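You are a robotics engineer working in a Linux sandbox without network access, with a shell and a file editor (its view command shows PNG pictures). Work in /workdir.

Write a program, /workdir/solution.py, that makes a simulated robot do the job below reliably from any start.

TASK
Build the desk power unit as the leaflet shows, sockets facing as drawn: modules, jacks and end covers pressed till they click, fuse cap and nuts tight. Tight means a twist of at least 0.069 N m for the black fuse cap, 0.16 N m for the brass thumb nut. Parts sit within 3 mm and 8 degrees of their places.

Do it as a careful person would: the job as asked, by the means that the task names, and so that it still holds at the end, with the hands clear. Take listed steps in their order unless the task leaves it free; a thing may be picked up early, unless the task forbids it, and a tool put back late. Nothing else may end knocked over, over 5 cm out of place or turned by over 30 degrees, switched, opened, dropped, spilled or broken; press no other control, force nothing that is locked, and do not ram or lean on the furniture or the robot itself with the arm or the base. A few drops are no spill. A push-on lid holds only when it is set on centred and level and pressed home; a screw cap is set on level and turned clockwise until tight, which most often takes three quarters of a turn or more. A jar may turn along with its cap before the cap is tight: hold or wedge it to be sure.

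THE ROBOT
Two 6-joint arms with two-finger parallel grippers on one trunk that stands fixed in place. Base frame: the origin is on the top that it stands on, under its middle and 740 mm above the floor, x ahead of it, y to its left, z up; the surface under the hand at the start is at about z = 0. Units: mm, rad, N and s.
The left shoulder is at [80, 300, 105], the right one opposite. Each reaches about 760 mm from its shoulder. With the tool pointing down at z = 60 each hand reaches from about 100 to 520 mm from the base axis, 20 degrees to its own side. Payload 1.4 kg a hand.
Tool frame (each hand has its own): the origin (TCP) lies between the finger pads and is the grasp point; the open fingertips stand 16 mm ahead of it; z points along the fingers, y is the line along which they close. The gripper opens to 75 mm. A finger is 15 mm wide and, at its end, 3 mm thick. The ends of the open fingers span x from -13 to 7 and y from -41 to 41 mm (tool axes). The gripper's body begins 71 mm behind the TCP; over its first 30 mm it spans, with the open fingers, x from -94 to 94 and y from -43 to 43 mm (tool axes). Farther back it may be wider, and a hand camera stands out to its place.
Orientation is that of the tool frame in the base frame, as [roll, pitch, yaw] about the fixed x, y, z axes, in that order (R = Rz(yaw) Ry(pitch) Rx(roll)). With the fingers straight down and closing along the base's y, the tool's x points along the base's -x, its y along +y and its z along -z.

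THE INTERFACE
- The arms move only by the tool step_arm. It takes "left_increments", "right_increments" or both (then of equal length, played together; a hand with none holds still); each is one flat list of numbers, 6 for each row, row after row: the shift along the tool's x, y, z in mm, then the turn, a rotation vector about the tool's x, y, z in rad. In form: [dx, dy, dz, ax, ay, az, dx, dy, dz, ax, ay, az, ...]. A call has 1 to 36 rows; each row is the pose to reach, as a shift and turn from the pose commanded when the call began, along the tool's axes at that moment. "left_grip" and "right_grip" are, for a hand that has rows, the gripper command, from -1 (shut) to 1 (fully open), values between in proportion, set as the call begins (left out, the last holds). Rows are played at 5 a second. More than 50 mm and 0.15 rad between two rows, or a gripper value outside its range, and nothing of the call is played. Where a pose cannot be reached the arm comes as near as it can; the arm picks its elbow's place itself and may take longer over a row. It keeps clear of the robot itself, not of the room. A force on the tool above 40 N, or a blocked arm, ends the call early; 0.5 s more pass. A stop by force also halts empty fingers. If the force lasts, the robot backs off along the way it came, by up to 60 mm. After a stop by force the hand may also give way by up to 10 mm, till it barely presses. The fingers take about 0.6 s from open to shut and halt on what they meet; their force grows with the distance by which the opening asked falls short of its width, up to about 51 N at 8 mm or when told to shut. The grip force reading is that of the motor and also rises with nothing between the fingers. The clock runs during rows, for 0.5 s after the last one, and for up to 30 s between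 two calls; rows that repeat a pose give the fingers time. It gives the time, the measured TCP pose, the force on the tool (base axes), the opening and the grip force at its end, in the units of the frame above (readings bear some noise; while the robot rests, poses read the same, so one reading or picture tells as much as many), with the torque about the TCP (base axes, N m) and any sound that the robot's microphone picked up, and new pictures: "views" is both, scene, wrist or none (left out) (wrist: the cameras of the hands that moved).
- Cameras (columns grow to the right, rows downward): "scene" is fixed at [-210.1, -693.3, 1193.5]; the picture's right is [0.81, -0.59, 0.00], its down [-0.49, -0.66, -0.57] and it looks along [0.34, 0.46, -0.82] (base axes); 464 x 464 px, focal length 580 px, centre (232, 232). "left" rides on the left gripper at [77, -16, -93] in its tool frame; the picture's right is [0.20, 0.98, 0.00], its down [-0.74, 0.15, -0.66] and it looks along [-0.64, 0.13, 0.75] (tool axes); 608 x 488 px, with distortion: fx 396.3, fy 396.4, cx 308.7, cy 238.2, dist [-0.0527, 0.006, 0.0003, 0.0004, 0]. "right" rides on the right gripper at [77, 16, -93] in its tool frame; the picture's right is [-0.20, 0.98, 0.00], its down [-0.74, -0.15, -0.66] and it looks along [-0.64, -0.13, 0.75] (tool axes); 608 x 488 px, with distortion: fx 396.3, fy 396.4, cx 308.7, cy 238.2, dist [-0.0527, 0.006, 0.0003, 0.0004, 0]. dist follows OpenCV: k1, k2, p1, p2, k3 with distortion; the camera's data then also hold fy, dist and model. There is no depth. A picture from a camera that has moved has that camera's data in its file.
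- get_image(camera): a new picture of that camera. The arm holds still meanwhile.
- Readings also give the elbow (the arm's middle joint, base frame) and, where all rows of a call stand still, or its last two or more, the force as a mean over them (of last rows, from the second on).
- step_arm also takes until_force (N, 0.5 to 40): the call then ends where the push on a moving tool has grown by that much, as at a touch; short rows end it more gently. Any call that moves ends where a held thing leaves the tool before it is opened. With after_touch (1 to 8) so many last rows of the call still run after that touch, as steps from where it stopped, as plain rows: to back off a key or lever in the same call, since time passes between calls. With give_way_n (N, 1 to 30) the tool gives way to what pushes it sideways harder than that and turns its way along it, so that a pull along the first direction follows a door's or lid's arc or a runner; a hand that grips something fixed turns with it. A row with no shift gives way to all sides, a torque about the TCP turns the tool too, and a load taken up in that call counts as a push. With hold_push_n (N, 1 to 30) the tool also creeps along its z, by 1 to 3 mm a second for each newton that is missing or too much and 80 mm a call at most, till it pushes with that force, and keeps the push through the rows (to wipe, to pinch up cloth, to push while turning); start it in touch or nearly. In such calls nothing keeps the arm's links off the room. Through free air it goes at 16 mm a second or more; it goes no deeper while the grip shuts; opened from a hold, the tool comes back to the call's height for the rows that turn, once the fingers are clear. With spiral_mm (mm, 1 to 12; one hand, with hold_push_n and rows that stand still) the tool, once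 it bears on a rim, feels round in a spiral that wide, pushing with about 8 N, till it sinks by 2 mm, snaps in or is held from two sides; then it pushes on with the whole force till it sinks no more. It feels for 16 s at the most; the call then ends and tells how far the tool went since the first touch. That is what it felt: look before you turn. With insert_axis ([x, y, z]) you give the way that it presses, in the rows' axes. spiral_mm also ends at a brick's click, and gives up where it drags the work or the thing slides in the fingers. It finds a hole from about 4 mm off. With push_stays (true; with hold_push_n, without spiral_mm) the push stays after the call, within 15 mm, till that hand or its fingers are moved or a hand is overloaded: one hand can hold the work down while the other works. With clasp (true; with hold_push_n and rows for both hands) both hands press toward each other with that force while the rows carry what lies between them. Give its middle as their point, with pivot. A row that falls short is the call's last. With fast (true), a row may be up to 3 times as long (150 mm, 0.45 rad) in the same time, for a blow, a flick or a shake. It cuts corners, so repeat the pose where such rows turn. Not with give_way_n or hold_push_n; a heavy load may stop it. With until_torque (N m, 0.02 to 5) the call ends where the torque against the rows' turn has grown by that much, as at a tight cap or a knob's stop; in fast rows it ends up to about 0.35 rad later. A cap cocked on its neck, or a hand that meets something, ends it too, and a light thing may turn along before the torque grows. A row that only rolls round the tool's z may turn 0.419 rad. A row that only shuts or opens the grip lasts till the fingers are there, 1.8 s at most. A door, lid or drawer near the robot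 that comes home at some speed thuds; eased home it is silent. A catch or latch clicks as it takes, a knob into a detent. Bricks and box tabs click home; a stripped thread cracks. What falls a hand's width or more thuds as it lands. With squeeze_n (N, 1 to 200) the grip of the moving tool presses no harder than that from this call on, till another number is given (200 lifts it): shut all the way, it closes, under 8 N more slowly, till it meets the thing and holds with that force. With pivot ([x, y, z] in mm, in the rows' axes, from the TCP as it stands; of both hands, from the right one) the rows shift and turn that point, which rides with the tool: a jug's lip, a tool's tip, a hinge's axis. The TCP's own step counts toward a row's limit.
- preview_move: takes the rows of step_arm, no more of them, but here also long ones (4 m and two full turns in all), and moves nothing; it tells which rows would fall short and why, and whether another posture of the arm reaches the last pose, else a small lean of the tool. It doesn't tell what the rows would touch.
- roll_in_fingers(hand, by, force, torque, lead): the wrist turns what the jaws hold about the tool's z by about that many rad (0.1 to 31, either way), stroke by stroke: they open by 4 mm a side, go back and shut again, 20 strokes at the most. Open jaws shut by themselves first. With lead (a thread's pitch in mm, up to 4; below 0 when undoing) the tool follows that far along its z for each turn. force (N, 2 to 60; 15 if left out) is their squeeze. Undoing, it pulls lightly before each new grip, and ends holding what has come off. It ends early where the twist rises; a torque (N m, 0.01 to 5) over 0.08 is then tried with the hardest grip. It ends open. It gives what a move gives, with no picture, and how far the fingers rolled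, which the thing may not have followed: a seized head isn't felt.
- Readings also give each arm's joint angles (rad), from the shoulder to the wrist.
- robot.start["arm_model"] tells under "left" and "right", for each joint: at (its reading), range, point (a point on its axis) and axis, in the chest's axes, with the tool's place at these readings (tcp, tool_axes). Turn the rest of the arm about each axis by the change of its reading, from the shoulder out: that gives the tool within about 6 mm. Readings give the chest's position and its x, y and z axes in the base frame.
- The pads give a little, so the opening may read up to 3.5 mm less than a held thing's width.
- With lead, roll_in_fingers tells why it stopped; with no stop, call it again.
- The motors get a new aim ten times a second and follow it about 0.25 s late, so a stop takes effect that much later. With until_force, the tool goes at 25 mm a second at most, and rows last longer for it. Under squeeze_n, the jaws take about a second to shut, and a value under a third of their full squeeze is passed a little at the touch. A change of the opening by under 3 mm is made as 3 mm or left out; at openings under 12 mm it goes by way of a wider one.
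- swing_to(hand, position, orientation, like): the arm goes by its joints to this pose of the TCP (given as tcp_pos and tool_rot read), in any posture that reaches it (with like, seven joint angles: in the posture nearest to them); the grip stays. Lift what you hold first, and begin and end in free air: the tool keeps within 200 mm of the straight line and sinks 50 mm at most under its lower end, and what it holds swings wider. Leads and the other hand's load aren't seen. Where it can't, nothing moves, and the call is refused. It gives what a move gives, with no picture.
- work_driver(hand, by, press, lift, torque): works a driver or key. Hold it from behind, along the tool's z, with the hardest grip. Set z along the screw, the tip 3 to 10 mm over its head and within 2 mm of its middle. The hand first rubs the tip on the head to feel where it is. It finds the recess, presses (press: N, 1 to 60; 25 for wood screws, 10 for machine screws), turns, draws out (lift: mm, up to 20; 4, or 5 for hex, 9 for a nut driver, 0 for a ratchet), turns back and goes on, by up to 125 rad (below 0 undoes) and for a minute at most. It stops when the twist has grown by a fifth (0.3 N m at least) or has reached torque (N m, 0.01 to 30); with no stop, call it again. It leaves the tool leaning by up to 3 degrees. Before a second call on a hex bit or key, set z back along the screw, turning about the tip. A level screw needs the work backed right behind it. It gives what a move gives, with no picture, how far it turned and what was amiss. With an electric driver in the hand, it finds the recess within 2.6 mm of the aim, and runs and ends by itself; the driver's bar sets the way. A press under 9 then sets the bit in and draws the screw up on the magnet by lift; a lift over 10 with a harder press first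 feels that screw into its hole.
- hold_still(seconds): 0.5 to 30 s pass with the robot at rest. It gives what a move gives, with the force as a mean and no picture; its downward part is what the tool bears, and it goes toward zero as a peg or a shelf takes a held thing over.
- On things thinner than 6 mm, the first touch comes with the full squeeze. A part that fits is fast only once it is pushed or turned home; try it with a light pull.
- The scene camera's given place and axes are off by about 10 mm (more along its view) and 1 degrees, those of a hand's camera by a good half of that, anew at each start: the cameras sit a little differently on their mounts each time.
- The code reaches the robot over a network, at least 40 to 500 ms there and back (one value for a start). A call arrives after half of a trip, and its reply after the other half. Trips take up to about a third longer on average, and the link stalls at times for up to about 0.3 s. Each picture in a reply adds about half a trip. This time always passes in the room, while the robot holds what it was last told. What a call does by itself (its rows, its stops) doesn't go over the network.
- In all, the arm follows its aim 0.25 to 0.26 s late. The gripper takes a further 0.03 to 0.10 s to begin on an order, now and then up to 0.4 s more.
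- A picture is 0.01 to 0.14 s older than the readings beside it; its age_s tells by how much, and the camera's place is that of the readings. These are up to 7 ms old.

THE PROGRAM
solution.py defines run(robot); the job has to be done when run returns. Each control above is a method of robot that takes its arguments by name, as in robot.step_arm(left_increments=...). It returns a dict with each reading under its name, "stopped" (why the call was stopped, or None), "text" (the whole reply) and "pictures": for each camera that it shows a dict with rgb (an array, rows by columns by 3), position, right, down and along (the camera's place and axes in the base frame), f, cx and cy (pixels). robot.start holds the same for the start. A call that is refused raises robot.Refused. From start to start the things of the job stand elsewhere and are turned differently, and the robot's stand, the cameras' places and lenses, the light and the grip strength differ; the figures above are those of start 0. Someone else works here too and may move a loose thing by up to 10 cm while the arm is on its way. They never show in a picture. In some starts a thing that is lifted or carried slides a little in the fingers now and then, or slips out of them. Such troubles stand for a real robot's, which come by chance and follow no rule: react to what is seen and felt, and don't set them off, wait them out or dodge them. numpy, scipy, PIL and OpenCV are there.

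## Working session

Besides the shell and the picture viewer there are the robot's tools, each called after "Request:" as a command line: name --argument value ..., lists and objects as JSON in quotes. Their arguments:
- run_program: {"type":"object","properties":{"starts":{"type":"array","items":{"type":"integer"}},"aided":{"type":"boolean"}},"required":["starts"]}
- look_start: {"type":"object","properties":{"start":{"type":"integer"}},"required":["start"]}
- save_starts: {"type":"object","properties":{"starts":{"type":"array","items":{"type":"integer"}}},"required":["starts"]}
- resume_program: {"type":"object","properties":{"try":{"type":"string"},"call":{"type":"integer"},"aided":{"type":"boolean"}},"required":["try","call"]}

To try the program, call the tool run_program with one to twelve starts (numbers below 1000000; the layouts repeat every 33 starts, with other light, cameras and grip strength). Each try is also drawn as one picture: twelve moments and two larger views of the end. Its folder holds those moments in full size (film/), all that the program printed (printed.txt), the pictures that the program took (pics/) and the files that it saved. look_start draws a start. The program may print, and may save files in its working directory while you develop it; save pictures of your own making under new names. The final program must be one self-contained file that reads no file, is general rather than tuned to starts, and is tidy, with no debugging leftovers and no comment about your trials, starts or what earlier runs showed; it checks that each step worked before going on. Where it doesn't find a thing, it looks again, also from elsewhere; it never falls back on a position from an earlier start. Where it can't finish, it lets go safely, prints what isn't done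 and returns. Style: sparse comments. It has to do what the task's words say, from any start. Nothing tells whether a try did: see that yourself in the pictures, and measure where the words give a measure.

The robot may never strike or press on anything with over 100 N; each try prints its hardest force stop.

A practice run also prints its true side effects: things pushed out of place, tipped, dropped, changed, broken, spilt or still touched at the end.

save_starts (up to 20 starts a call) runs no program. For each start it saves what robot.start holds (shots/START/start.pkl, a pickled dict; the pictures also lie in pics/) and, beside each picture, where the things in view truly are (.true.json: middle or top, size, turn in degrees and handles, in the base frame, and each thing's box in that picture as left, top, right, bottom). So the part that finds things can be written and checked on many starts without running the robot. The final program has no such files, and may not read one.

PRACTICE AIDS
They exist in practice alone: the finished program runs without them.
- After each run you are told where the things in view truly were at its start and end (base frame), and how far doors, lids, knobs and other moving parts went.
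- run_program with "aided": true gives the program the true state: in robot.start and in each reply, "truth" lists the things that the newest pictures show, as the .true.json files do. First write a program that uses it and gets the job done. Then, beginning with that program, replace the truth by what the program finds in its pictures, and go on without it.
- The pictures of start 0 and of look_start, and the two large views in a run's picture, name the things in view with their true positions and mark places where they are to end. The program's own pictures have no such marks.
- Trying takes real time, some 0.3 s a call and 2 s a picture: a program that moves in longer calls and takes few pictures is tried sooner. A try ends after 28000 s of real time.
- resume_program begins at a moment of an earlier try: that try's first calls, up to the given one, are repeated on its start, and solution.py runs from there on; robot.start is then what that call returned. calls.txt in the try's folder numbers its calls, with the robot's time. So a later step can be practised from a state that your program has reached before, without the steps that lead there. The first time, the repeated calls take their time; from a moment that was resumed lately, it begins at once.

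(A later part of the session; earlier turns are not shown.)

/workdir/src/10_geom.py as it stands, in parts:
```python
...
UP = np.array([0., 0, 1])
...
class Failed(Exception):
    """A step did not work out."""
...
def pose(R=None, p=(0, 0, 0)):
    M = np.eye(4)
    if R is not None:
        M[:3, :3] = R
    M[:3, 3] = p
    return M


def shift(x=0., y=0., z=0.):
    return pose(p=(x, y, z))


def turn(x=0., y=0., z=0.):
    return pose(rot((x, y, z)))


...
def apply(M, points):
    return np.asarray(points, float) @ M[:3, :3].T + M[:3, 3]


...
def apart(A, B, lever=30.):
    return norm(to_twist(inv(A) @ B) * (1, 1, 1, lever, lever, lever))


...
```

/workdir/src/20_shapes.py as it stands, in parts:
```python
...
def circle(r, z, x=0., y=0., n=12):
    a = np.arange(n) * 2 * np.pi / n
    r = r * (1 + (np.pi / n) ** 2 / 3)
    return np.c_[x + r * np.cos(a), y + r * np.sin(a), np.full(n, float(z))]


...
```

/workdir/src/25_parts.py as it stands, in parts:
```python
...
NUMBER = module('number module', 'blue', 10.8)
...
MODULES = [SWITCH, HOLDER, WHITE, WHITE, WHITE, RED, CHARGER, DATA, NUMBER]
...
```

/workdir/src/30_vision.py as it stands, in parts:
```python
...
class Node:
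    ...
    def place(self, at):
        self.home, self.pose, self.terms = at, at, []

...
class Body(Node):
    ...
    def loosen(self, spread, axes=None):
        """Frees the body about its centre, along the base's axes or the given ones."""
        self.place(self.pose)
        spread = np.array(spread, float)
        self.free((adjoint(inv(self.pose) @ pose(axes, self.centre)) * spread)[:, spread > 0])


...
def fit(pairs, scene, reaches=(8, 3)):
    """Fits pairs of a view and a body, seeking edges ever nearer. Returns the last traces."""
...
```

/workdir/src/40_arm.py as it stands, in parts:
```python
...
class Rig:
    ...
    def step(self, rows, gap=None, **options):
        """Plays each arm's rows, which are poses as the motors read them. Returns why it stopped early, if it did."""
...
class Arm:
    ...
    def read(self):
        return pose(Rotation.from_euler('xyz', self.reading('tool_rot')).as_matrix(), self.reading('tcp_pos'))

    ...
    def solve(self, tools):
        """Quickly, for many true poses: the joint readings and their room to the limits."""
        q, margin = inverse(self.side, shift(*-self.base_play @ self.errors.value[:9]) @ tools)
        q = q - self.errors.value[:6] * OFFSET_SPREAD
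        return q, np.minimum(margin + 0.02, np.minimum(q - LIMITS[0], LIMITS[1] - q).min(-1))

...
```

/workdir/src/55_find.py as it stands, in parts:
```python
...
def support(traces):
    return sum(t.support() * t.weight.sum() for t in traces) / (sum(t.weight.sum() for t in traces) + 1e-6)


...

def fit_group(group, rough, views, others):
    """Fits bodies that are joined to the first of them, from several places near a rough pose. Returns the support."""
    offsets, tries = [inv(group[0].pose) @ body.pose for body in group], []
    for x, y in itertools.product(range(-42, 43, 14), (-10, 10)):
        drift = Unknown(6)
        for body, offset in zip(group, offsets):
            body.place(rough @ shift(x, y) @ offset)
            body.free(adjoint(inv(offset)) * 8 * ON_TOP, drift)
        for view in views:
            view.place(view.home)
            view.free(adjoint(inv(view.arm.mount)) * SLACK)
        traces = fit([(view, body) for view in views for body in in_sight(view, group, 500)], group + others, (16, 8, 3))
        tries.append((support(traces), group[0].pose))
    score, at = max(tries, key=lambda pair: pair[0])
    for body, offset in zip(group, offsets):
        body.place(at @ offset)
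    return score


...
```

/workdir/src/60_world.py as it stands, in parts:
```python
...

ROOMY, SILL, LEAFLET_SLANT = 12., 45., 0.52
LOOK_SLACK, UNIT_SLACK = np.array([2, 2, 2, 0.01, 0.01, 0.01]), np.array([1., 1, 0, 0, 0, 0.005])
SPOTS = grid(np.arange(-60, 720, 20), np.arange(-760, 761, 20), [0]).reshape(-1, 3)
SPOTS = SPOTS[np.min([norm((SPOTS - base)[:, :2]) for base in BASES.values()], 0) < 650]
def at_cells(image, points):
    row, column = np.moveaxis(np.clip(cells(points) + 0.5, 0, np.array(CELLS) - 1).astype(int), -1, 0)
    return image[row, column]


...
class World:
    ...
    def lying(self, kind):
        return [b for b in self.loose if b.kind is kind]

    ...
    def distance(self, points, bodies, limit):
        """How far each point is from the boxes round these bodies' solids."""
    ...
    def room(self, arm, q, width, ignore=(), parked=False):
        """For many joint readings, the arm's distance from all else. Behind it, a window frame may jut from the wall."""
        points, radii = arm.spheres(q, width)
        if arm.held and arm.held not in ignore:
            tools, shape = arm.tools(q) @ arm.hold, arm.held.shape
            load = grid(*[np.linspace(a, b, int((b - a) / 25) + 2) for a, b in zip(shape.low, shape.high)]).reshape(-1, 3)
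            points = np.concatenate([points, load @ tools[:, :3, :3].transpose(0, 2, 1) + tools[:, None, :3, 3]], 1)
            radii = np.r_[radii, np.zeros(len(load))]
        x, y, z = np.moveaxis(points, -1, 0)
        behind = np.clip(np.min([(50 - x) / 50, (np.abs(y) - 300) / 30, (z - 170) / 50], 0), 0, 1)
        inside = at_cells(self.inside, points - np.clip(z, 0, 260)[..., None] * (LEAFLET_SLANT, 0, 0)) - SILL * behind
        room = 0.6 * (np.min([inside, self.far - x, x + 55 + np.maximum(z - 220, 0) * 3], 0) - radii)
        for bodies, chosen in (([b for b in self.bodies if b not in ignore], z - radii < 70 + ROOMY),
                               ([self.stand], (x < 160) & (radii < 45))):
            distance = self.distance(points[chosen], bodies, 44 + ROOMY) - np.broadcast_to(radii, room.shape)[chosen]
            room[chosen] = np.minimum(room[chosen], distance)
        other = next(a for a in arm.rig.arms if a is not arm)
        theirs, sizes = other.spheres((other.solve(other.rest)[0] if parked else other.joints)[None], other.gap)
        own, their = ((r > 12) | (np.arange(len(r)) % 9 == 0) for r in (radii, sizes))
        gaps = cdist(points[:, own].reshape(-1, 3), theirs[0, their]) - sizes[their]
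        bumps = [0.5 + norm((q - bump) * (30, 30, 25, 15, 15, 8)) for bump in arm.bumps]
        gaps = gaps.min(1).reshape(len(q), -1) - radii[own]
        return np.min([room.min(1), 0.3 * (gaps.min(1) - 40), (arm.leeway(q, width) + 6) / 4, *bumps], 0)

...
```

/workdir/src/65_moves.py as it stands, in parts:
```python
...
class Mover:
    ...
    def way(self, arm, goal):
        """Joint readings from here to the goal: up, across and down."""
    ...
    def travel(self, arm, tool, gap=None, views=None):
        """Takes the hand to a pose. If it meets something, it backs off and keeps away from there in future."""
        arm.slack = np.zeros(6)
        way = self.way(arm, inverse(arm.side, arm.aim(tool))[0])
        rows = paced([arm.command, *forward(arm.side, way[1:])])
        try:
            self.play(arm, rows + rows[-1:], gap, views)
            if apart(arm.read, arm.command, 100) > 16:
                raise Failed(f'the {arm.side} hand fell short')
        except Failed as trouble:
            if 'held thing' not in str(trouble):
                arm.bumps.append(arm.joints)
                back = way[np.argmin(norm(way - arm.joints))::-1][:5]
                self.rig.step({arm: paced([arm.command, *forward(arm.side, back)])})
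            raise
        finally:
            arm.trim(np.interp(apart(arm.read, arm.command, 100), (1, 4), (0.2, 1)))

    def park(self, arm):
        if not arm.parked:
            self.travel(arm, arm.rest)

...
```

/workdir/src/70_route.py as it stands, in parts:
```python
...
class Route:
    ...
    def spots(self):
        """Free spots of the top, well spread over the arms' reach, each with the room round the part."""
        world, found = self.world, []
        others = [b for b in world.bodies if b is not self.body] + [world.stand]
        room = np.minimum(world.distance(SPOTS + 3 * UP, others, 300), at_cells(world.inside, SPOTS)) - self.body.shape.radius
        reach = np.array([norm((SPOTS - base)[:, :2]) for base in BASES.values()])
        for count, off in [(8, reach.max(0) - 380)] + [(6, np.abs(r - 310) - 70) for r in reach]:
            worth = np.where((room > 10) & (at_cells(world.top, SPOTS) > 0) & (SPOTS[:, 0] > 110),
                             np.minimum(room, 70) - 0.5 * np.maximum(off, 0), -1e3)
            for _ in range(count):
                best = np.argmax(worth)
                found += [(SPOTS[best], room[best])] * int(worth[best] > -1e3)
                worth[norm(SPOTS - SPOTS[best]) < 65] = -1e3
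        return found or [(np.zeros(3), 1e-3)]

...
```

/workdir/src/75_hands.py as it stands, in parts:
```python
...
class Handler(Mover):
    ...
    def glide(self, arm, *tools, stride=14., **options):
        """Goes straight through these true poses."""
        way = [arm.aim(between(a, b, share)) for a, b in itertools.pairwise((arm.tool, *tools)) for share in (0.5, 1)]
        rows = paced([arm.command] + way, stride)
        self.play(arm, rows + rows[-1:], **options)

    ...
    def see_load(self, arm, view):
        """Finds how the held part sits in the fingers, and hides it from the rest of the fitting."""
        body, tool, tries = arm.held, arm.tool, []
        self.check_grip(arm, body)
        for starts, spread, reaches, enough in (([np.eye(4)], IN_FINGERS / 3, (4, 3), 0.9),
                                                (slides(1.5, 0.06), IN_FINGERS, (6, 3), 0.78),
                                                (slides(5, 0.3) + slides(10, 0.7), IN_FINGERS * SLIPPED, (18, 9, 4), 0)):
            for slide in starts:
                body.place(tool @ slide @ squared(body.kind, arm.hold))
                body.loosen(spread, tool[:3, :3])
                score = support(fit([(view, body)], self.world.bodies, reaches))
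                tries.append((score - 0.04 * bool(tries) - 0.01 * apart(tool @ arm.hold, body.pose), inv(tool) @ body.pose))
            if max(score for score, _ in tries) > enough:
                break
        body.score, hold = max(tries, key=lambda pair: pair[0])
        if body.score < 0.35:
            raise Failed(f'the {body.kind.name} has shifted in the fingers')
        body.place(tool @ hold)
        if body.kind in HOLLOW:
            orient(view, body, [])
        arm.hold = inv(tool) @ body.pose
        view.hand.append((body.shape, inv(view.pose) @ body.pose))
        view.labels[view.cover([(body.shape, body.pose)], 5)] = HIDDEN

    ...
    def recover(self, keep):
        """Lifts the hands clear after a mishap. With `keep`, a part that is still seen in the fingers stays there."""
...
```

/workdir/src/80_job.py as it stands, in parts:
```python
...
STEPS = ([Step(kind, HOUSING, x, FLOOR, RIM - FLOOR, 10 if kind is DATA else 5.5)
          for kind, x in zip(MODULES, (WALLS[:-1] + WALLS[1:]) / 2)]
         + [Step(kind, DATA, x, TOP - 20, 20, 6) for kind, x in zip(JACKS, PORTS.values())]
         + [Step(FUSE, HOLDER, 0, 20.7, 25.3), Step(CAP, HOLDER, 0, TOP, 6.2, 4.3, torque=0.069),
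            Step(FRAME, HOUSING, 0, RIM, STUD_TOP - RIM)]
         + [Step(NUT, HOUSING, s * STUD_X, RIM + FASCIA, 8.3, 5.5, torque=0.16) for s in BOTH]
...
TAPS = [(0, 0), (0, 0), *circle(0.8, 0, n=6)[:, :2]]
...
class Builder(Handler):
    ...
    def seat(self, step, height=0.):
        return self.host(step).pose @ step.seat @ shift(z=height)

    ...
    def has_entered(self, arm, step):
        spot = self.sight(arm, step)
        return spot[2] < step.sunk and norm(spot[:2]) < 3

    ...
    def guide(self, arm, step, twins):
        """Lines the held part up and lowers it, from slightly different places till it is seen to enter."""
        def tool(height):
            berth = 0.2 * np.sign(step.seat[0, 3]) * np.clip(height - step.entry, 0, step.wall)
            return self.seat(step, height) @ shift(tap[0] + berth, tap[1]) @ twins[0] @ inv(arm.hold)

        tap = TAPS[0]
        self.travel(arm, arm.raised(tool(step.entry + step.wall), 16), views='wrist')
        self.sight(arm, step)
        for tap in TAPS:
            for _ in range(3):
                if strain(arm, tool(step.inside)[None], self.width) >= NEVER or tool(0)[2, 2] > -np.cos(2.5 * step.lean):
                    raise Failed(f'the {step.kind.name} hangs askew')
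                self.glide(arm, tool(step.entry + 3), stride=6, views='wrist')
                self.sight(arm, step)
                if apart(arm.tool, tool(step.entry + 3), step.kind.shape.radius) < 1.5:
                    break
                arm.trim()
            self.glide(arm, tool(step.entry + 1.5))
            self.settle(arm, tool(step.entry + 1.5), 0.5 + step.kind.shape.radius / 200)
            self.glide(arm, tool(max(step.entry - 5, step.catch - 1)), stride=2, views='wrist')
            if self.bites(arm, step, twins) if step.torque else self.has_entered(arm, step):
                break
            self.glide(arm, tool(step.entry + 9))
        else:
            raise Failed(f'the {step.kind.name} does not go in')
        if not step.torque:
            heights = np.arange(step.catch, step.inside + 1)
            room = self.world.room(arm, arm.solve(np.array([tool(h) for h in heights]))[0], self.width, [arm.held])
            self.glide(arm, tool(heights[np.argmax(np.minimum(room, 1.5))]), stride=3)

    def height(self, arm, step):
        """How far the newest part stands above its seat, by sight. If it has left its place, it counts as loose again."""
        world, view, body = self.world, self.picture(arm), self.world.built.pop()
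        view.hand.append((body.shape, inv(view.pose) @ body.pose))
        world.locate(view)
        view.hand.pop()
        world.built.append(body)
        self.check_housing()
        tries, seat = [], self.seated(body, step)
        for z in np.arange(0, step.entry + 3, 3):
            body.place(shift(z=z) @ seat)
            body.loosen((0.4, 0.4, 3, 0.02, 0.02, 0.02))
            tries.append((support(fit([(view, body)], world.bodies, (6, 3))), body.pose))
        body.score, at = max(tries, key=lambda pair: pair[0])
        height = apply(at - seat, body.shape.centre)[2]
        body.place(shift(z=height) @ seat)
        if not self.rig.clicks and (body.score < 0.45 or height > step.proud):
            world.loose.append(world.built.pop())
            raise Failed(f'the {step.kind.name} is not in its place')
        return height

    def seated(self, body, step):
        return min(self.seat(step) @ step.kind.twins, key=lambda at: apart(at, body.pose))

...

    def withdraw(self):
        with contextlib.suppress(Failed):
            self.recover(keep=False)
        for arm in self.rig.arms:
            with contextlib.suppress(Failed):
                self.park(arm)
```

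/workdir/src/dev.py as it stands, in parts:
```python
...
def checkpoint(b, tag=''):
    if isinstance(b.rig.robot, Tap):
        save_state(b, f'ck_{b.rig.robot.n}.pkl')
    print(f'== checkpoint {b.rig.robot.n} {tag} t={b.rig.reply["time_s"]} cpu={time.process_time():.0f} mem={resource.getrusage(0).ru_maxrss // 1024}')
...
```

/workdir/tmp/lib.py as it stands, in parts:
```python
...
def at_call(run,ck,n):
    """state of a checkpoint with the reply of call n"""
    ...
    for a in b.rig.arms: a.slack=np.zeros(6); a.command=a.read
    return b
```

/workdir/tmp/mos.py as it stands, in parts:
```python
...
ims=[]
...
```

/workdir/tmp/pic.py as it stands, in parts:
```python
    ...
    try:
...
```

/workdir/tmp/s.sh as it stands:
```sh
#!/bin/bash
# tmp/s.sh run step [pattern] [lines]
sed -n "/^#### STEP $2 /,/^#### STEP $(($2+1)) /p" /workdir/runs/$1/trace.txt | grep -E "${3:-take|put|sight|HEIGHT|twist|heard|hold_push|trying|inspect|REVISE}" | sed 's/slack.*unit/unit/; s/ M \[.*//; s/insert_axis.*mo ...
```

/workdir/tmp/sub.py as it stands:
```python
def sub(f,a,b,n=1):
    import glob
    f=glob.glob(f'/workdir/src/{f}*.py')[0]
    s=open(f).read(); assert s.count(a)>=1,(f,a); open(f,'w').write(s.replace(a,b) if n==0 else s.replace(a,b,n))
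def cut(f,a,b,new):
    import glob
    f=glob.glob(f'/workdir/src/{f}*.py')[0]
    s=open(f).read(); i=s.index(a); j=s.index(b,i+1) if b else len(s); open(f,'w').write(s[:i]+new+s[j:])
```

```bash
cd /workdir && python3 tmp/pic.py 026_start216 3 1.3 150,130,470,440 222 224 229 232 235 && cp tmp/m.png tmp/m1.png && python3 - <<'E'
import cv2,numpy as np
a=cv2.imread('/workdir/tmp/m1.png');v=cv2.imread('/workdir/runs/026_start216/v229.jpg');print(v.shape,a.shape)
v=cv2.resize(v[130:440,150:470],(a.shape[1]//3,a.shape[0]//2));a[-v.shape[0]:,-v.shape[1]:]=v;cv2.imwrite('/workdir/tmp/m.png',a)
E
```

```text
(488, 608, 3) (806, 1248, 3)
```

View /workdir/tmp/m.png

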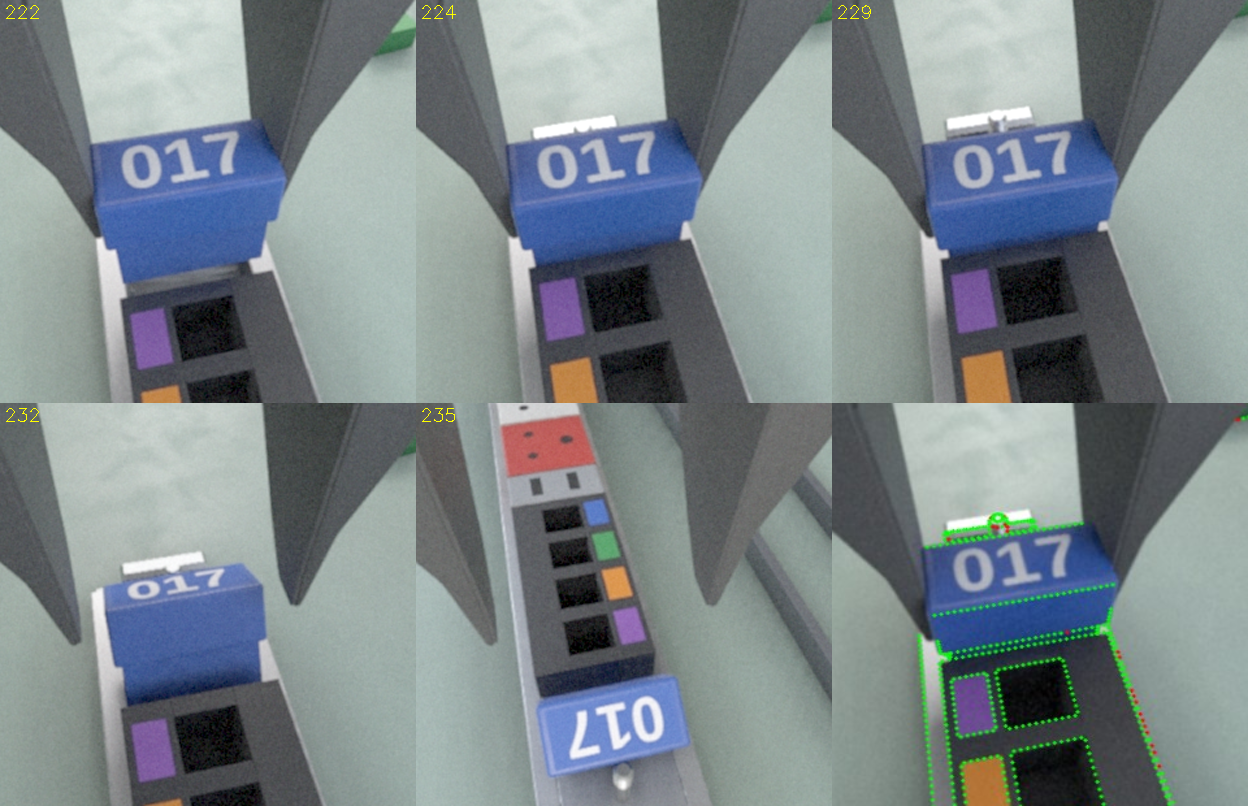

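```bash
cd /workdir && cat > tmp/st1.py <<'E'
import glob,re,sys,numpy as np
from collections import defaultdict
D=defaultdict(list)
for f in sum((glob.glob(f'runs/{p}/trace.txt') for p in sys.argv[1:]),[]):
    L=open(f).read().split('\n')
    for i,l in enumerate(L[:-3]):
        if l.startswith('#### STEP'): k=l.split(' ',3)[3];k='jack' if 'jack' in k else k
        if ' sight ' in l and ' glide ' in L[i+1] and ' glide ' in L[i+2] and int(L[i+2].split()[0])-int(L[i+1].split()[0])==2:
            g=lambda s:[float(x) for x in re.findall(r'-?\d+\.\d*',s)]
            v=g(L[i+1]);p=g([x for x in L[i-3:i] if ' glide ' in x][0]);s=g(l);D[k].append((s[0],s[1],s[2],p[5],p[11],np.hypot(v[3],v[4]),v[5],v[11]))
np.set_printoptions(precision=1,suppress=True,linewidth=150)
print('sight x y z | miss1 F1 | lat2 miss2 F2')
for k,v in D.items():
    v=np.array(v);print(k,len(v),'med',np.median(v,0),'bad',[list(map(float,r.round(1))) for r in v if r[6]>2 or r[7]>10][:4])
E
python3 tmp/st1.py '025*' '026*'
```

```text
sight x y z | miss1 F1 | lat2 miss2 F2
switch module 10 med [-0.2 -0.1 17.8  0.3  0.9  0.5  1.4  5.1] bad [[0.6, -0.1, 18.4, 1.1, 0.3, 1.0, 3.2, 6.6]]
fuse module 10 med [-0.3 -0.2 17.5  0.3  0.6  0.7  2.   5. ] bad [[-0.6, 0.0, 18.1, 1.1, 3.3, 0.4, 2.8, 4.7], [-0.7, 0.1, 17.7, 0.2, -0.9, 0.1, 2.2, 4.4], [0.4, -0.5, 18.6, 1.5, 0.1, 0.7, 2.7, 4.7], [-0.0, -0.1, 18.4, 1.2, 1.3, 0.8, 2.6, 4.2]]
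white socket 30 med [-0.1  0.1 17.6  0.5  0.6  0.4  1.8  4.5] bad [[-0.0, 0.1, 16.8, -0.1, 1.9, 0.4, 2.1, 3.8], [0.2, 0.1, 17.7, 0.8, 0.6, 0.1, 2.4, 5.0], [-0.2, 0.8, 18.4, 1.5, 0.7, 0.5, 2.5, 3.5], [0.1, -0.0, 17.3, 0.2, 0.5, 0.2, 2.3, 2.4]]
red socket 10 med [ 0.1  0.2 17.2  0.2  0.9  0.4  2.1  4.8] bad [[0.3, -0.0, 17.0, -0.0, -0.4, 0.2, 4.1, 5.4], [0.9, 0.7, 18.5, 2.0, 1.4, 0.4, 3.1, 5.3], [0.8, 0.5, 20.1, 2.9, 0.8, 1.0, 3.1, 2.9], [-0.1, 0.2, 17.0, 0.1, 0.7, 0.3, 3.0, 4.3]]
charger module 10 med [ 0.   0.1 17.6  0.6  1.   0.6  2.2  6. ] bad [[0.1, 0.9, 17.5, 0.7, 2.7, 0.7, 8.9, 18.1], [0.9, 0.0, 17.7, 0.9, -1.1, 0.4, 4.3, 7.6], [-1.5, 0.4, 18.7, 0.8, 1.8, 1.3, 10.2, 18.2], [0.2, 0.4, 17.7, 1.1, 1.4, 0.9, 2.5, 7.1]]
data module 10 med [ 0.3  0.5 17.5  0.8  0.7  0.5  2.1  5.9] bad [[0.3, 0.6, 17.6, 1.1, 0.9, 0.4, 2.1, 5.1], [1.2, 1.0, 17.8, 0.6, 1.3, 1.7, 2.6, 9.5], [-0.1, -0.0, 16.8, -0.1, -0.4, 1.1, 2.1, 4.6], [0.1, 1.0, 17.4, 1.0, 0.9, 0.6, 2.1, 3.0]]
number module 10 med [ 0.8  0.1 17.4  0.6  1.8  1.1  1.5  5.1] bad [[0.8, 0.6, 16.8, -0.1, 2.2, 0.4, 2.2, 3.9], [0.7, -0.5, 18.5, 1.5, 5.5, 4.7, 4.8, 19.4]]
jack 33 med [ 0.1 -0.1 15.5  0.5  0.9  0.4  0.3  0.7] bad []
fuse 8 med [-0.2 -0.2 20.8  0.3  0.7  0.8  0.4  1.8] bad []
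fascia frame 7 med [-1.  -0.4 22.3  1.2 -0.4  1.2  1.5  2.1] bad [[-0.1, -0.8, 22.3, 0.9, -0.7, 1.3, 2.2, 7.1], [0.7, -0.2, 22.3, 1.2, -0.2, 1.6, 2.1, 1.6]]
end cover 14 med [ 0.   0.2 11.1  0.2  0.9  0.9  0.2  1.2] bad []
```

```bash
cd /workdir/tmp && python3 - <<'E'
from sub import *
# in-hand fit: keep the hold unless another is clearly better
sub('75',"IN_FINGERS / 3, (4, 3), 0.9),","IN_FINGERS / 3, (4, 3), 0.85),")
sub('75',"IN_FINGERS, (6, 3), 0.78),","IN_FINGERS, (6, 3), 0.72),")
sub('75',"score - 0.04 * bool(tries)","score - 0.08 * bool(tries)")
sub('75',"body.score < 0.35","body.score < 0.3")
# guide: check the last stretch too
sub('80',"""            berth = 0.2 * np.sign(step.seat[0, 3]) * np.clip(height - step.entry, 0, step.wall)
""","""            berth = 0.2 * np.sign(step.seat[0, 3]) * np.clip(height - step.entry, 0, step.wall) + 0.4 * (step.kind in MODULES)
""")
sub('80',"        tap = TAPS[0]\n","""        def sinks():
            tools = np.array([tool(height) for height in np.arange(step.catch, step.inside + 1)])
            room = self.world.room(arm, arm.solve(tools)[0], self.width, [arm.held])
            lowest = tools[np.argmax(np.minimum(room, 1.5))]
            self.glide(arm, lowest, stride=3)
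            return apart(arm.tool, lowest) < 5

        tap = TAPS[0]
""")
sub('80',"else self.has_entered(arm, step):","else self.has_entered(arm, step) and sinks():")
cut('80',"        if not step.torque:\n            heights","    def height","\n")
cut('80',"        tries, seat = [], self.seated(body, step)","    def seated",'''        seat = self.seated(body, step)
        starts = [shift(z=z) @ seat for z in np.arange(0, step.entry + 3, 3)]
        fit_best(view, body, world.bodies, starts, (0.4, 0.4, 3, 0.02, 0.02, 0.02), (6, 3))
        height = apply(body.pose - seat, body.shape.centre)[2]
        body.place(shift(z=height) @ seat)
        if not self.rig.clicks and (body.score < 0.45 or height > step.proud):
            starts = [start @ turn(*tilt) for start in starts[::-2][:3] for tilt in [(0, 0, 0), *circle(0.3, 0, n=4)]]
            fit_best(view, body, world.bodies, starts, (3, 3, 3, 0.2, 0.2, 0.1), (14, 7, 3))
            world.loose.append(world.built.pop())
            raise Failed(f'the {step.kind.name} is not in its place')
        return height

''')
sub('55',"def fit_group(",'''def fit_best(view, body, scene, starts, spread, reaches):
    """Fits a body from each of these poses, and leaves it where it fits best."""
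    tries = []
    for start in starts:
        body.place(start)
        body.loosen(spread)
        tries.append((support(fit([(view, body)], scene, reaches)), body.pose))
    body.score, at = max(tries, key=lambda pair: pair[0])
    body.place(at)


def fit_group(''')
# walls
sub('60',"""        behind = np.clip(np.min([(50 - x) / 50, (np.abs(y) - 300) / 30, (z - 170) / 50], 0), 0, 1)
""","""        behind = np.clip(np.min([self.far - WINDOW[0] - x + radii, np.abs(y) - 300, z + radii - WINDOW[1]], 0) / 25, 0, 1)
""")
sub('60',"ROOMY, SILL, LEAFLET_SLANT = 12., 45., 0.52","ROOMY, SILL, WINDOW, LEAFLET_SLANT = 12., 45., (640., 90.), 0.52")
sub('60',"Behind it, a window frame may jut from the wall.","Beside it, a window frame may jut from the wall.")
sub('60',"room = 0.6 * (np.min([inside","room = 0.35 * (np.min([inside")
sub('60',"(30, 30, 25, 15, 15, 8)","(15, 15, 12, 8, 8, 4)")
sub('65',"arm.bumps.append(arm.joints)","arm.bumps += [arm.joints, way[-1]]")
sub('70',"        room = np.minimum(world.distance(SPOTS + 3 * UP, others, 300), at_cells(world.inside, SPOTS)) - self.body.shape.radius\n",
"        room = np.minimum(world.distance(SPOTS + 3 * UP, others, 300), 0.6 * at_cells(world.inside, SPOTS))\n        room -= self.body.shape.radius\n")
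cut('80',"    def withdraw",None,'''    def withdraw(self):
        for arm in self.rig.arms * 2:
            with contextlib.suppress(Failed):
                self.recover(keep=False)
            with contextlib.suppress(Failed):
                self.park(arm)


''')
E
cd ..; cat tmp/q2.py
```

```text
import os; os.environ['QUIET']='1'
exec(open('tmp/lib.py').read())
for f in sorted(sum((glob.glob('runs/'+a) for a in sys.argv[1:]),[])):
    m=load_state(sorted(glob.glob(f+'/ck_*'),key=lambda f:int(f.split('_')[-1][:-4]))[0]);w=m.world;w.chart([]);out=[];t=time.time()
    if not w.built: print(f,"NO HOUSING"); continue
    for a in m.rig.arms: a.rest=pose(DOWN,BASES[a.side]+(200,0,15))
    for b in w.lying(BLOCK):w.loose.append(Body(FUSE,b.pose@shift(z=5)))
    for s in STEPS:
        k=s.kind
        if w.lying(k):
            b=w.lying(k)[0]
            try:
                r=Route(w,m.rig.arms,b,m.seat(s,s.inside)@k.twins[::1+k.round],s.lean);a,gr,wd=r.first_grasp([])
                if r.cost>4 or r.final.min()>1: out.append(f'{k.name[:6]}:{len(r.chain)}/{r.cost:.1f}'+(f'(f{r.final.min():.1f})' if r.final.min()>.5 else '')+(f'(h{r.at(b.pose@r.grasps.poses,w).min():.1f})' if r.at(b.pose@r.grasps.poses,w).min()>1 else ''))
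            except Failed as e:out.append(f'\n    {k.name} FAIL {b.centre.round()} z->{b.pose[:2,2].round(1)} here={r.at(b.pose@r.grasps.poses,w).min():.1f}/{r.at(b.pose@r.grasps.poses).min():.1f} final={r.final.min():.1f}\n   ')
            w.loose.remove(b)
        w.built.append(Body(k,m.seat(s)))
    print(f[5:],w.built[0].pose[:2,3].round(),round(time.time()-t),' '.join(out),flush=True)
```

```bash
cd /workdir; grep -c "WINDOW" src/60_world.py; tail -12 src/80_job.py; for r in $(ls runs | cut -c1-3 | sort -u); do echo -n "$r:"; for d in runs/${r}_*; do ls $d/ck_* >/dev/null 2>&1 && echo -n " ${d##*start}"; done; echo; done | grep " "
```

```text
2
    def install(self, step):
        self.used, self.needed_fit, self.presses = [], 0.55, 0
        self.persist(self.build_in, step)

    def withdraw(self):
        for arm in self.rig.arms * 2:
            with contextlib.suppress(Failed):
                self.recover(keep=False)
            with contextlib.suppress(Failed):
                self.park(arm)


009: 0 1 11 14 16 18 19 2 3 4 5 7
010: 0 11 5
011: 11
012: 11
013: 5
016: 0 11 17 5
018: 11
021: 11
023: 11
024: 11
025: 101 104 108 116 127 132
026: 202 207 210 214 216 228
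```

```bash
cd /workdir && (timeout 570 python3 tmp/q2.py '025*' '009_start1' '009_start3' '009_start7' > tmp/oa.txt 2>&1 & timeout 570 python3 tmp/q2.py '026*' '009_start14' '009_start19' '009_start11' > tmp/ob.txt 2>&1; wait); cat tmp/oa.txt tmp/ob.txt | cut -c1-260
```

```text
009_start1 [283. 148.] 22 end co:2/5.1(f1.9)
009_start3 [283.  97.] 19 
009_start7 [ 282. -151.] 22 end co:1/3.5(f1.9)
025_start101 [283.  47.] 22 
025_start104 [283.  -2.] 23 
025_start108 [183.  98.] 21 white :3/7.4(h2.8) purple:2/4.4 end co:0/1.9(f1.8) end co:1/3.0(f1.9)
025_start116 [284.  46.] 19 
025_start127 [ 284. -103.] 19 orange:2/4.0 purple:2/7.3(h99.0)
025_start132 [283.  -3.] 16 number:2/13.8(h99.0)
009_start11 [284. 147.] 20 end co:1/4.5(f1.9)
runs/009_start14 NO HOUSING
009_start19 [ 283. -102.] 27 end co:0/1.7(f1.7)
026_start202 [281. 148.] 20 switch:2/9.8(h99.0) end co:1/4.5(f1.9)
026_start207 [183.  98.] 22 white :3/6.6(h2.0) purple:2/4.5 end co:0/3.0(f1.8) end co:1/3.0(f1.9)
026_start210 [282. -54.] 18 
026_start214 [285. 148.] 21 end co:2/4.9(f1.9)
026_start216 [ 282. -152.] 17 number:2/5.7(h46.7) purple:2/5.0(h1.5) end co:2/4.8(f1.8)
026_start228 [283.  48.] 19 
```

```bash
cd /workdir && sed -n 82,98p src/dev.py | cut -c1-220; cat src/x8.py; ls runs/026_start216/ck_* | tr '\n' ' '; cat > tmp/ak.py <<'E'
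import os; os.environ['QUIET']='1'
exec(open('tmp/lib.py').read())
ck=max(int(f.split('_')[-1][:-4]) for f in glob.glob('runs/026_start216/ck_*'))
b=at_call('026_start216',ck,232);arm=b.rig.arms[1];w=b.world
n=w.lying(NUMBER)[0];w.loose.remove(n);n.place(b.seat(STEPS[8],10));w.built.append(n);b.rig.clicks=0;t=time.time()
try: b.height(arm,STEPS[8])
except Failed as e: print(e,n.centre,n.pose[:3,2],n.score,time.time()-t)
os.makedirs('tmp/ck',exist_ok=True);os.chdir('tmp/ck');os.system('rm -f *');b.rig.robot.n=232;checkpoint(b)
E
python3 tmp/ak.py; ls tmp/ck
```

```text
def checkpoint(b, tag=''):
    if isinstance(b.rig.robot, Tap):
        save_state(b, f'ck_{b.rig.robot.n}.pkl')
    print(f'== checkpoint {b.rig.robot.n} {tag} t={b.rig.reply["time_s"]} cpu={time.process_time():.0f} mem={resource.getrusage(0).ru_maxrss // 1024}')
def resume(robot):
    """the state saved at the moment that robot.start shows"""
    best = None
    for f in sorted(glob.glob(open('/workdir/tmp/resume.txt').read().strip())):
        b = load_state(f); r = b.rig.reply
        d = sum(np.abs(np.array(r[k]) - robot.start[k]).sum() for k in ('left_tcp_pos', 'right_tcp_pos', 'time_s'))
        if best is None or d < best[0]: best = d, f, b
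    d, f, b = best
    print('resume', f, round(d, 1))
    b.rig.robot = Tap(robot, int(f.split('_')[-1][:-4])); b.rig.reply = robot.start
    for a in b.rig.arms:
        if not hasattr(a, 'command'): a.command = a.read
    return b


def run(robot):
    with Log():
        go(resume(robot), int(open('/workdir/tmp/last.txt').read()))
runs/026_start216/ck_106.pkl runs/026_start216/ck_129.pkl runs/026_start216/ck_153.pkl runs/026_start216/ck_187.pkl runs/026_start216/ck_201.pkl runs/026_start216/ck_30.pkl runs/026_start216/ck_55.pkl runs/026_start216/ck_70.pkl runs/026_start216/ck_87.pkl the number module is not in its place [ 282.43 -327.35   40.25] [-0.   -0.5   0.86] 0.9329341905269302 0.4978950023651123
== checkpoint 232  t=613.4 cpu=1 mem=261
```

```bash
cd /workdir && echo '/workdir/tmp/ck/ck_*.pkl' > tmp/resume.txt; echo 9 > tmp/last.txt; ./mk x8; sed -n 231,234p runs/026_start216/calls.txt | cut -c1-100
```

```text
231 611.8 s step_arm
232 613.4 s step_arm
233 614.7 s step_arm
234 616.3 s step_arm
```

Request:
resume_program --try "026_start216" --call 232

```text
start 216: the program ran to its end; ended at 613 s after 0 calls; force stops 0; side effects: none; picture: runs/027_start216/film.png
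truly, at the start (base frame, mm): cartridge fuse middle [459.0, -430.0, 21.0], turned -95.0 degrees; fascia frame middle [403.0, -148.0, 9.0], turned -87.0 degrees; black switch module middle [128.0, -15.0, 11.0], turned 117.0 degrees; white socket module middle [253.0, 265.0, 20.0], turned -61.0 degrees; white socket module middle [235.0, 139.0, 20.0], turned -85.0 degrees; white socket module middle [364.0, 135.0, 20.0], turned -120.0 degrees; red socket module middle [493.0, -54.0, 20.0], turned 13.0 degrees; grey charger module middle [275.0, 385.0, 11.0], turned -50.0 degrees; black data module middle [232.0, -471.0, 20.0], turned -96.0 degrees; blue number module middle [601.0, -425.0, 11.0], turned 92.0 degrees; blue data jack middle [82.0, -467.0, 7.0], turned 97.0 degrees; green data jack middle [144.0, -454.0, 7.0], turned 8.0 degrees; orange data jack middle [488.0, -330.0, 7.0], turned -130.0 degrees; purple data jack middle [120.0, -363.0, 7.0], turned -144.0 degrees; black fuse cap middle [364.0, -504.0, 10.0], turned -101.0 degrees; brass thumb nut middle [551.0, -609.0, 7.0], turned -26.0 degrees
truly, at the end (base frame, mm): fascia frame middle [403.0, -148.0, 9.0], turned -87.0 degrees; black switch module middle [284.0, 17.0, 28.0], turned -89.0 degrees; yellow fuse module middle [284.0, -6.0, 29.0], turned 90.0 degrees; white socket module middle [284.0, -39.0, 26.0], turned -90.0 degrees; white socket module middle [284.0, -84.0, 26.0], turned -90.0 degrees; white socket module middle [284.0, -129.0, 26.0], turned -90.0 degrees; red socket module middle [284.0, -174.0, 26.0], turned -89.0 degrees; grey charger module middle [284.0, -208.0, 26.0], turned 90.0 degrees; black data module middle [284.0, -264.0, 26.0], turned -90.0 degrees; blue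 number module middle [284.0, -327.0, 41.0], turned 91.0 degrees; blue data jack middle [82.0, -467.0, 7.0], turned 97.0 degrees; green data jack middle [144.0, -454.0, 7.0], turned 8.0 degrees; orange data jack middle [488.0, -330.0, 7.0], turned -130.0 degrees; purple data jack middle [120.0, -363.0, 7.0], turned -144.0 degrees; black fuse cap middle [364.0, -504.0, 10.0], turned -101.0 degrees; brass thumb nut middle [551.0, -609.0, 7.0], turned -26.0 degrees
TypeError('cannot unpack non-iterable NoneType object')
```

```bash
cd /workdir && sed -i "s/b.rig.robot.n=232;checkpoint(b)/save_state(b,'ck_232.pkl')/" tmp/ak.py && python3 tmp/ak.py; ls tmp/ck
```

```text
the number module is not in its place [ 282.43 -327.35   40.25] [-0.   -0.5   0.86] 0.9329341905269302 0.7764194011688232
ck_232.pkl
```

Request:
resume_program --try "026_start216" --call 232

```text
start 216: the program ran to its end; ended at 801 s after 87 calls; force stops 0; side effects: none; picture: runs/028_start216/film.png
truly, at the start (base frame, mm): cartridge fuse middle [459.0, -430.0, 21.0], turned -95.0 degrees; fascia frame middle [403.0, -148.0, 9.0], turned -87.0 degrees; black switch module middle [128.0, -15.0, 11.0], turned 117.0 degrees; white socket module middle [253.0, 265.0, 20.0], turned -61.0 degrees; white socket module middle [235.0, 139.0, 20.0], turned -85.0 degrees; white socket module middle [364.0, 135.0, 20.0], turned -120.0 degrees; red socket module middle [493.0, -54.0, 20.0], turned 13.0 degrees; grey charger module middle [275.0, 385.0, 11.0], turned -50.0 degrees; black data module middle [232.0, -471.0, 20.0], turned -96.0 degrees; blue number module middle [601.0, -425.0, 11.0], turned 92.0 degrees; blue data jack middle [82.0, -467.0, 7.0], turned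 97.0 degrees; green data jack middle [144.0, -454.0, 7.0], turned 8.0 degrees; orange data jack middle [488.0, -330.0, 7.0], turned -130.0 degrees; purple data jack middle [120.0, -363.0, 7.0], turned -144.0 degrees; black fuse cap middle [364.0, -504.0, 10.0], turned -101.0 degrees; brass thumb nut middle [551.0, -609.0, 7.0], turned -26.0 degrees
truly, at the end (base frame, mm): fascia frame middle [403.0, -148.0, 9.0], turned -87.0 degrees; black switch module middle [284.0, 17.0, 28.0], turned -90.0 degrees; yellow fuse module middle [284.0, -6.0, 29.0], turned 90.0 degrees; white socket module middle [284.0, -39.0, 26.0], turned -90.0 degrees; white socket module middle [284.0, -84.0, 26.0], turned -90.0 degrees; white socket module middle [284.0, -129.0, 26.0], turned -90.0 degrees; red socket module middle [284.0, -174.0, 26.0], turned -89.0 degrees; grey charger module middle [284.0, -208.0, 26.0], turned 90.0 degrees; black data module middle [284.0, -264.0, 26.0], turned -90.0 degrees; blue number module middle [284.0, -321.0, 26.0], turned -90.0 degrees; blue data jack middle [82.0, -467.0, 7.0], turned 97.0 degrees; green data jack middle [144.0, -454.0, 7.0], turned 8.0 degrees; orange data jack middle [488.0, -330.0, 7.0], turned -130.0 degrees; purple data jack middle [120.0, -363.0, 7.0], turned -144.0 degrees; black fuse cap middle [364.0, -504.0, 10.0], turned -101.0 degrees; brass thumb nut middle [551.0, -609.0, 7.0], turned -26.0 degrees
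```

```bash
cd /workdir && tmp/s.sh 028_start216 8 "take|put|sight|HEIGHT|heard|trying|inspect" 20 140; tmp/s.sh 028_start216 9 "take|put|sight|HEIGHT|heard|trying|inspect|GIV|reach|\[[0-9]+\]" 24 200
```

```text
 take number module at [ 282. -327. 40.] up 0.9 right tilt 30 w 45 cost 0.2 via []
 233 inspect number module True [-0. 0.02 -0. 0.04 -0. -0.06] number module 1.11
 237 sight [ 1.3 0.5 39.4] tilt [0.5 0.5]
 238 sight [-0. -0. 24.7] tilt [0.3 0.2]
 240 sight [-0.3 -1.3 20. ] tilt [0.3 0.3]
 243 sight [ 3.4 -0.1 21.5] tilt [1.1 0.3]
 244 sight [ 3.1 0.2 22.2] tilt [-0.3 -0. ]
 245 sight [ 0.5 -0.4 23.7] tilt [-0.3 0.2]
 247 sight [ 3.2 -0.4 25. ] tilt [-2.9 0.2]
 249 sight [-2.3 -0.5 26.9] tilt [ 0.7 -0.1]
 250 sight [-2.1 -0.4 26.9] tilt [0.9 0. ]
 251 sight [-1.8 -0.4 26.6] tilt [ 1. -0.1]
 253 sight [22.4 1.3 20.2] tilt [-11.6 -0.1]
 255 sight [ 3.9 1.5 22.9] tilt [-1. 0.1]
 256 sight [ 3.6 0.7 22.8] tilt [-0.9 0.2]
 257 sight [ 0.9 1.1 23.3] tilt [-0.2 -0. ]
 259 sight [ 2.1 1.2 21.4] tilt [ 0.6 -0.1]
 261 sight [-1.4 -0.3 24.3] tilt [ 0.8 -0.3]
 262 sight [-0.5 0.6 24.2] tilt [ 0.4 -0.1]
 264 sight [-1.5 -0.1 21.1] tilt [0.7 0. ]
```

```bash
cd /workdir && sed -n '/ 236 /,/ 259 sight/p' runs/028_start216/trace.txt | sed 's/  */ /g' | cut -c1-120; python3 tmp/mos.py /workdir/tmp/m.png 4 1 0 $(for n in 236 237 238 240 243 245 247 253; do echo runs/028_start216/v$n.jpg:150,130,470,440; done)
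```

```text
 236 glide [ 282.7 -336.4 100.7] miss [ 0.5 -0.5 -1.1] [0.3 0.2 0. ] F [0.2, 0.3, -1.7]
 236 load gap -0.4 sup 0.75 moved [ 0.27 -0.17 0.24 -0.13 -0.07 0.08]
 237 travel r [ 283. -321. 84.] miss [0.5 0.1 1.2]
 237 load gap -0.4 sup 0.83 moved [-0.24 -0.09 0.13 -0.02 0.04 -0.01]
 237 look r slack [-0. 0.7 -0.4 0.5 -0.2 0.2] unit 0.94 [ 283.5 -150.6 -90.3]
 237 sight [ 1.3 0.5 39.4] tilt [0.5 0.5]
 238 glide [ 282.9 -319.3 70.1] miss [-0. 0. 0.1] [0.3 0.1 0. ] F [1.0, -0.2, 0.8]
 238 load gap -0.4 sup 0.79 moved [-0.18 -0.01 0.16 0.03 0.02 -0.02]
 238 look r slack [ 0.4 1.2 -0.3 0.5 -0.2 0.2] unit 0.95 [ 283.8 -150.6 -90.3]
 238 sight [-0. -0. 24.7] tilt [0.3 0.2]
 239 glide [ 282.9 -319. 68.5] miss [-0.4 0.1 -0.1] [0.3 0.3 0. ] F [0.3, 0.5, 0.6]
 240 glide [ 282.2 -318.8 64.7] miss [-1.1 0.3 2.6] [0.4 0.3 0.1] F [1.2, -1.7, 11.0]
 240 load gap -0.4 sup 0.86 moved [-0.16 0.06 0.11 -0.02 -0.04 0.04]
 240 look r slack [ 0.6 1.2 -0.9 0.5 -0.2 0.3] unit 0.95 [ 283.9 -150.7 -90.3]
 240 sight [-0.3 -1.3 20. ] tilt [0.3 0.3]
 241 glide [ 283.3 -324.2 54.4] miss [-0.1 -5.2 3.5] [-1.2 0. -0.1] F [-0.5, -7.0, 17.2]
 242 glide [ 283.5 -320.8 75. ] miss [ 0.2 -1.7 -1.3] [-0.3 -0. -0.2] F [0.9, -0.3, -0.9]
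 243 glide [ 282.8 -320.5 72.8] miss [-0.5 -1.4 2.5] [-0.1 -0.2 -0.2] F [1.8, -3.0, 11.0]
 243 load gap -0.4 sup 0.46 moved [-0.81 0.16 6.09 0.63 1.48 -0.59]
 243 look r slack [ 0.2 1.3 -1.1 0.4 -0.5 0.3] unit 0.96 [ 284. -150.1 -90.4]
 243 sight [ 3.4 -0.1 21.5] tilt [1.1 0.3]
 244 glide [ 283.1 -319.3 74.3] miss [ 0.4 -2.3 -2. ] [-0.3 0.2 0.2] F [1.8, -3.0, 1.0]
 244 load gap -0.4 sup 0.59 moved [-0.04 0. 0.03 -0.37 0.02 0.37]
 244 look r slack [ 0.1 1.3 -0.4 0.5 -0.5 0.2] unit 0.96 [ 284.1 -150. -90.4]
 244 sight [ 3.1 0.2 22.2] tilt [-0.3 -0. ]
 245 glide [ 282.9 -316.7 75. ] miss [-0. 0.1 -1.3] [-0.3 0.1 0.1] F [-1.2, -1.4, -1.3]
 245 load gap -0.4 sup 0.59 moved [ 0.01 0.02 0.01 -0. -0.05 0.01]
 245 look r slack [ 0.4 1.1 -0.5 0.6 -0.5 0.2] unit 0.93 [ 284.1 -149.8 -90.4]
 245 sight [ 0.5 -0.4 23.7] tilt [-0.3 0.2]
 246 glide [ 282.5 -316.7 74.7] miss [-0.4 0. -0.1] [-0.2 0.2 -0. ] F [1.9, -1.6, 4.5]
 247 glide [ 282.3 -317.6 71.9] miss [-0.6 -1. 3.5] [-0.5 0.1 -0.1] F [0.1, -4.6, 18.0]
 247 load gap -0.4 sup 0.50 moved [-0.55 -0. -3.53 0.27 -2.42 -0.51]
 247 look r slack [ 0.2 1.4 -1.5 0.4 -0.5 0.3] unit 0.93 [ 284.2 -149.8 -90.4]
 247 sight [ 3.2 -0.4 25. ] tilt [-2.9 0.2]
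 248 glide [ 282.7 -316.1 77.9] miss [-0.1 1.1 -1. ] [ 0.2 -0.1 -0.3] F [-0.9, 1.1, -0.8]
 249 glide [ 282.6 -316.2 75.5] miss [-0.3 1.8 2.6] [ 0.6 0.1 -0.2] F [2.8, -1.8, 10.3]
 249 load gap -0.4 sup 0.58 moved [-0.01 0.01 -0.04 -0.3 0.06 0.49]
 249 look r slack [ 1.2 1.4 -0.9 0.5 -0.5 0.3] unit 0.86 [ 284.4 -150. -90.4]
 249 sight [-2.3 -0.5 26.9] tilt [ 0.7 -0.1]
 250 glide [ 282.4 -315.3 74.4] miss [-0.7 2.9 1.5] [ 0.9 -0.1 -0.1] F [-1.6, -0.9, 11.5]
 250 load gap -0.4 sup 0.60 moved [ 0. -0.04 -0.01 0.01 0.02 -0. ]
 250 look r slack [ 1.5 1.8 -1.3 0.6 -0.5 0.2] unit 0.87 [ 284.5 -149.6 -90.5]
 250 sight [-2.1 -0.4 26.9] tilt [0.9 0. ]
 251 glide [ 282.6 -315.5 74.3] miss [-0.5 2.4 1.5] [ 0.8 -0.1 -0.1] F [1.4, -3.5, 14.7]
 251 load gap -0.4 sup 0.58 moved [-0.09 -0.01 -0.15 0.01 0.01 -0.02]
 251 look r slack [ 1.3 1.9 -1.4 0.5 -0.3 0.3] unit 0.85 [ 284.4 -150. -90.5]
 251 sight [-1.8 -0.4 26.6] tilt [ 1. -0.1]
 252 glide [ 282.8 -316.3 73.4] miss [-0.3 1.8 2.2] [ 0.7 -0. -0.1] F [-0.1, -4.6, 17.1]
 253 glide [ 284.2 -323.5 62.2] miss [ 1.1 -5.4 -2.5] [-1.7 0.1 0.1] F [0.6, -3.9, 7.3]
 253 load gap -0.4 sup 0.45 moved [ -9.46 0.62 -6.05 0.03 -10.01 -0.26]
 253 look r slack [-0.4 1.2 -0.7 0.4 -0.2 0.3] unit 0.85 [ 284. -150.1 -90.4]
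 253 sight [22.4 1.3 20.2] tilt [-11.6 -0.1]
 254 glide [ 283.5 -315.1 69.8] miss [ 1.1 -3.6 -4.8] [-1.4 0.3 0.1] F [-1.7, 0.8, -0.7]
 255 glide [ 283.6 -314.4 65.6] miss [ 0.5 -3.3 -3. ] [-1. 0.1 0.1] F [-1.2, -1.1, 4.4]
 255 load gap -0.4 sup 0.57 moved [ 0.89 0.23 -0.71 -0.04 0.43 0.05]
 255 look r slack [ 0.3 1.5 -0.5 0.3 -0.6 0.3] unit 0.81 [ 284.1 -149.7 -90.3]
 255 sight [ 3.9 1.5 22.9] tilt [-1. 0.1]
 256 glide [ 284. -313.5 65.6] miss [ 0.8 -2.2 -2.1] [-0.9 0.2 -0. ] F [-1.4, -1.0, 2.3]
 256 load gap -0.4 sup 0.63 moved [ 0.01 -0.72 0.06 -0.08 0.05 0.25]
 256 look r slack [ 0.4 1.6 -0.4 0.4 -0.7 0.4] unit 0.82 [ 284.1 -149.7 -90.3]
 256 sight [ 3.6 0.7 22.8] tilt [-0.9 0.2]
 257 glide [ 284.3 -311.3 66.4] miss [ 0.4 0. -1.4] [-0.3 -0.1 0.2] F [0.1, -1.2, 0.4]
 257 load gap -0.4 sup 0.65 moved [-0. -0.03 0.03 0.01 0.06 0. ]
 257 look r slack [ 0.4 1.5 -0.1 0.5 -0.6 0.4] unit 0.77 [ 284.2 -149.6 -90.3]
 257 sight [ 0.9 1.1 23.3] tilt [-0.2 -0. ]
 258 glide [ 284.2 -311.1 66.1] miss [ 0.3 0.1 -0.1] [-0.2 -0. 0.2] F [0.6, -0.1, 0.8]
 259 glide [ 283.7 -311.6 62.5] miss [-0.2 -0.4 2.7] [ 0.2 -0.3 0.1] F [-0.6, -3.8, 11.0]
 259 load gap -0.4 sup 0.57 moved [-1.05 0.59 -1.3 0.23 0.48 -0.28]
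 259 look r slack [ 0.6 1.5 -0.8 0.4 -0.7 0.5] unit 0.80 [ 284.2 -149.7 -90.3]
 259 sight [ 2.1 1.2 21.4] tilt [ 0.6 -0.1]
```

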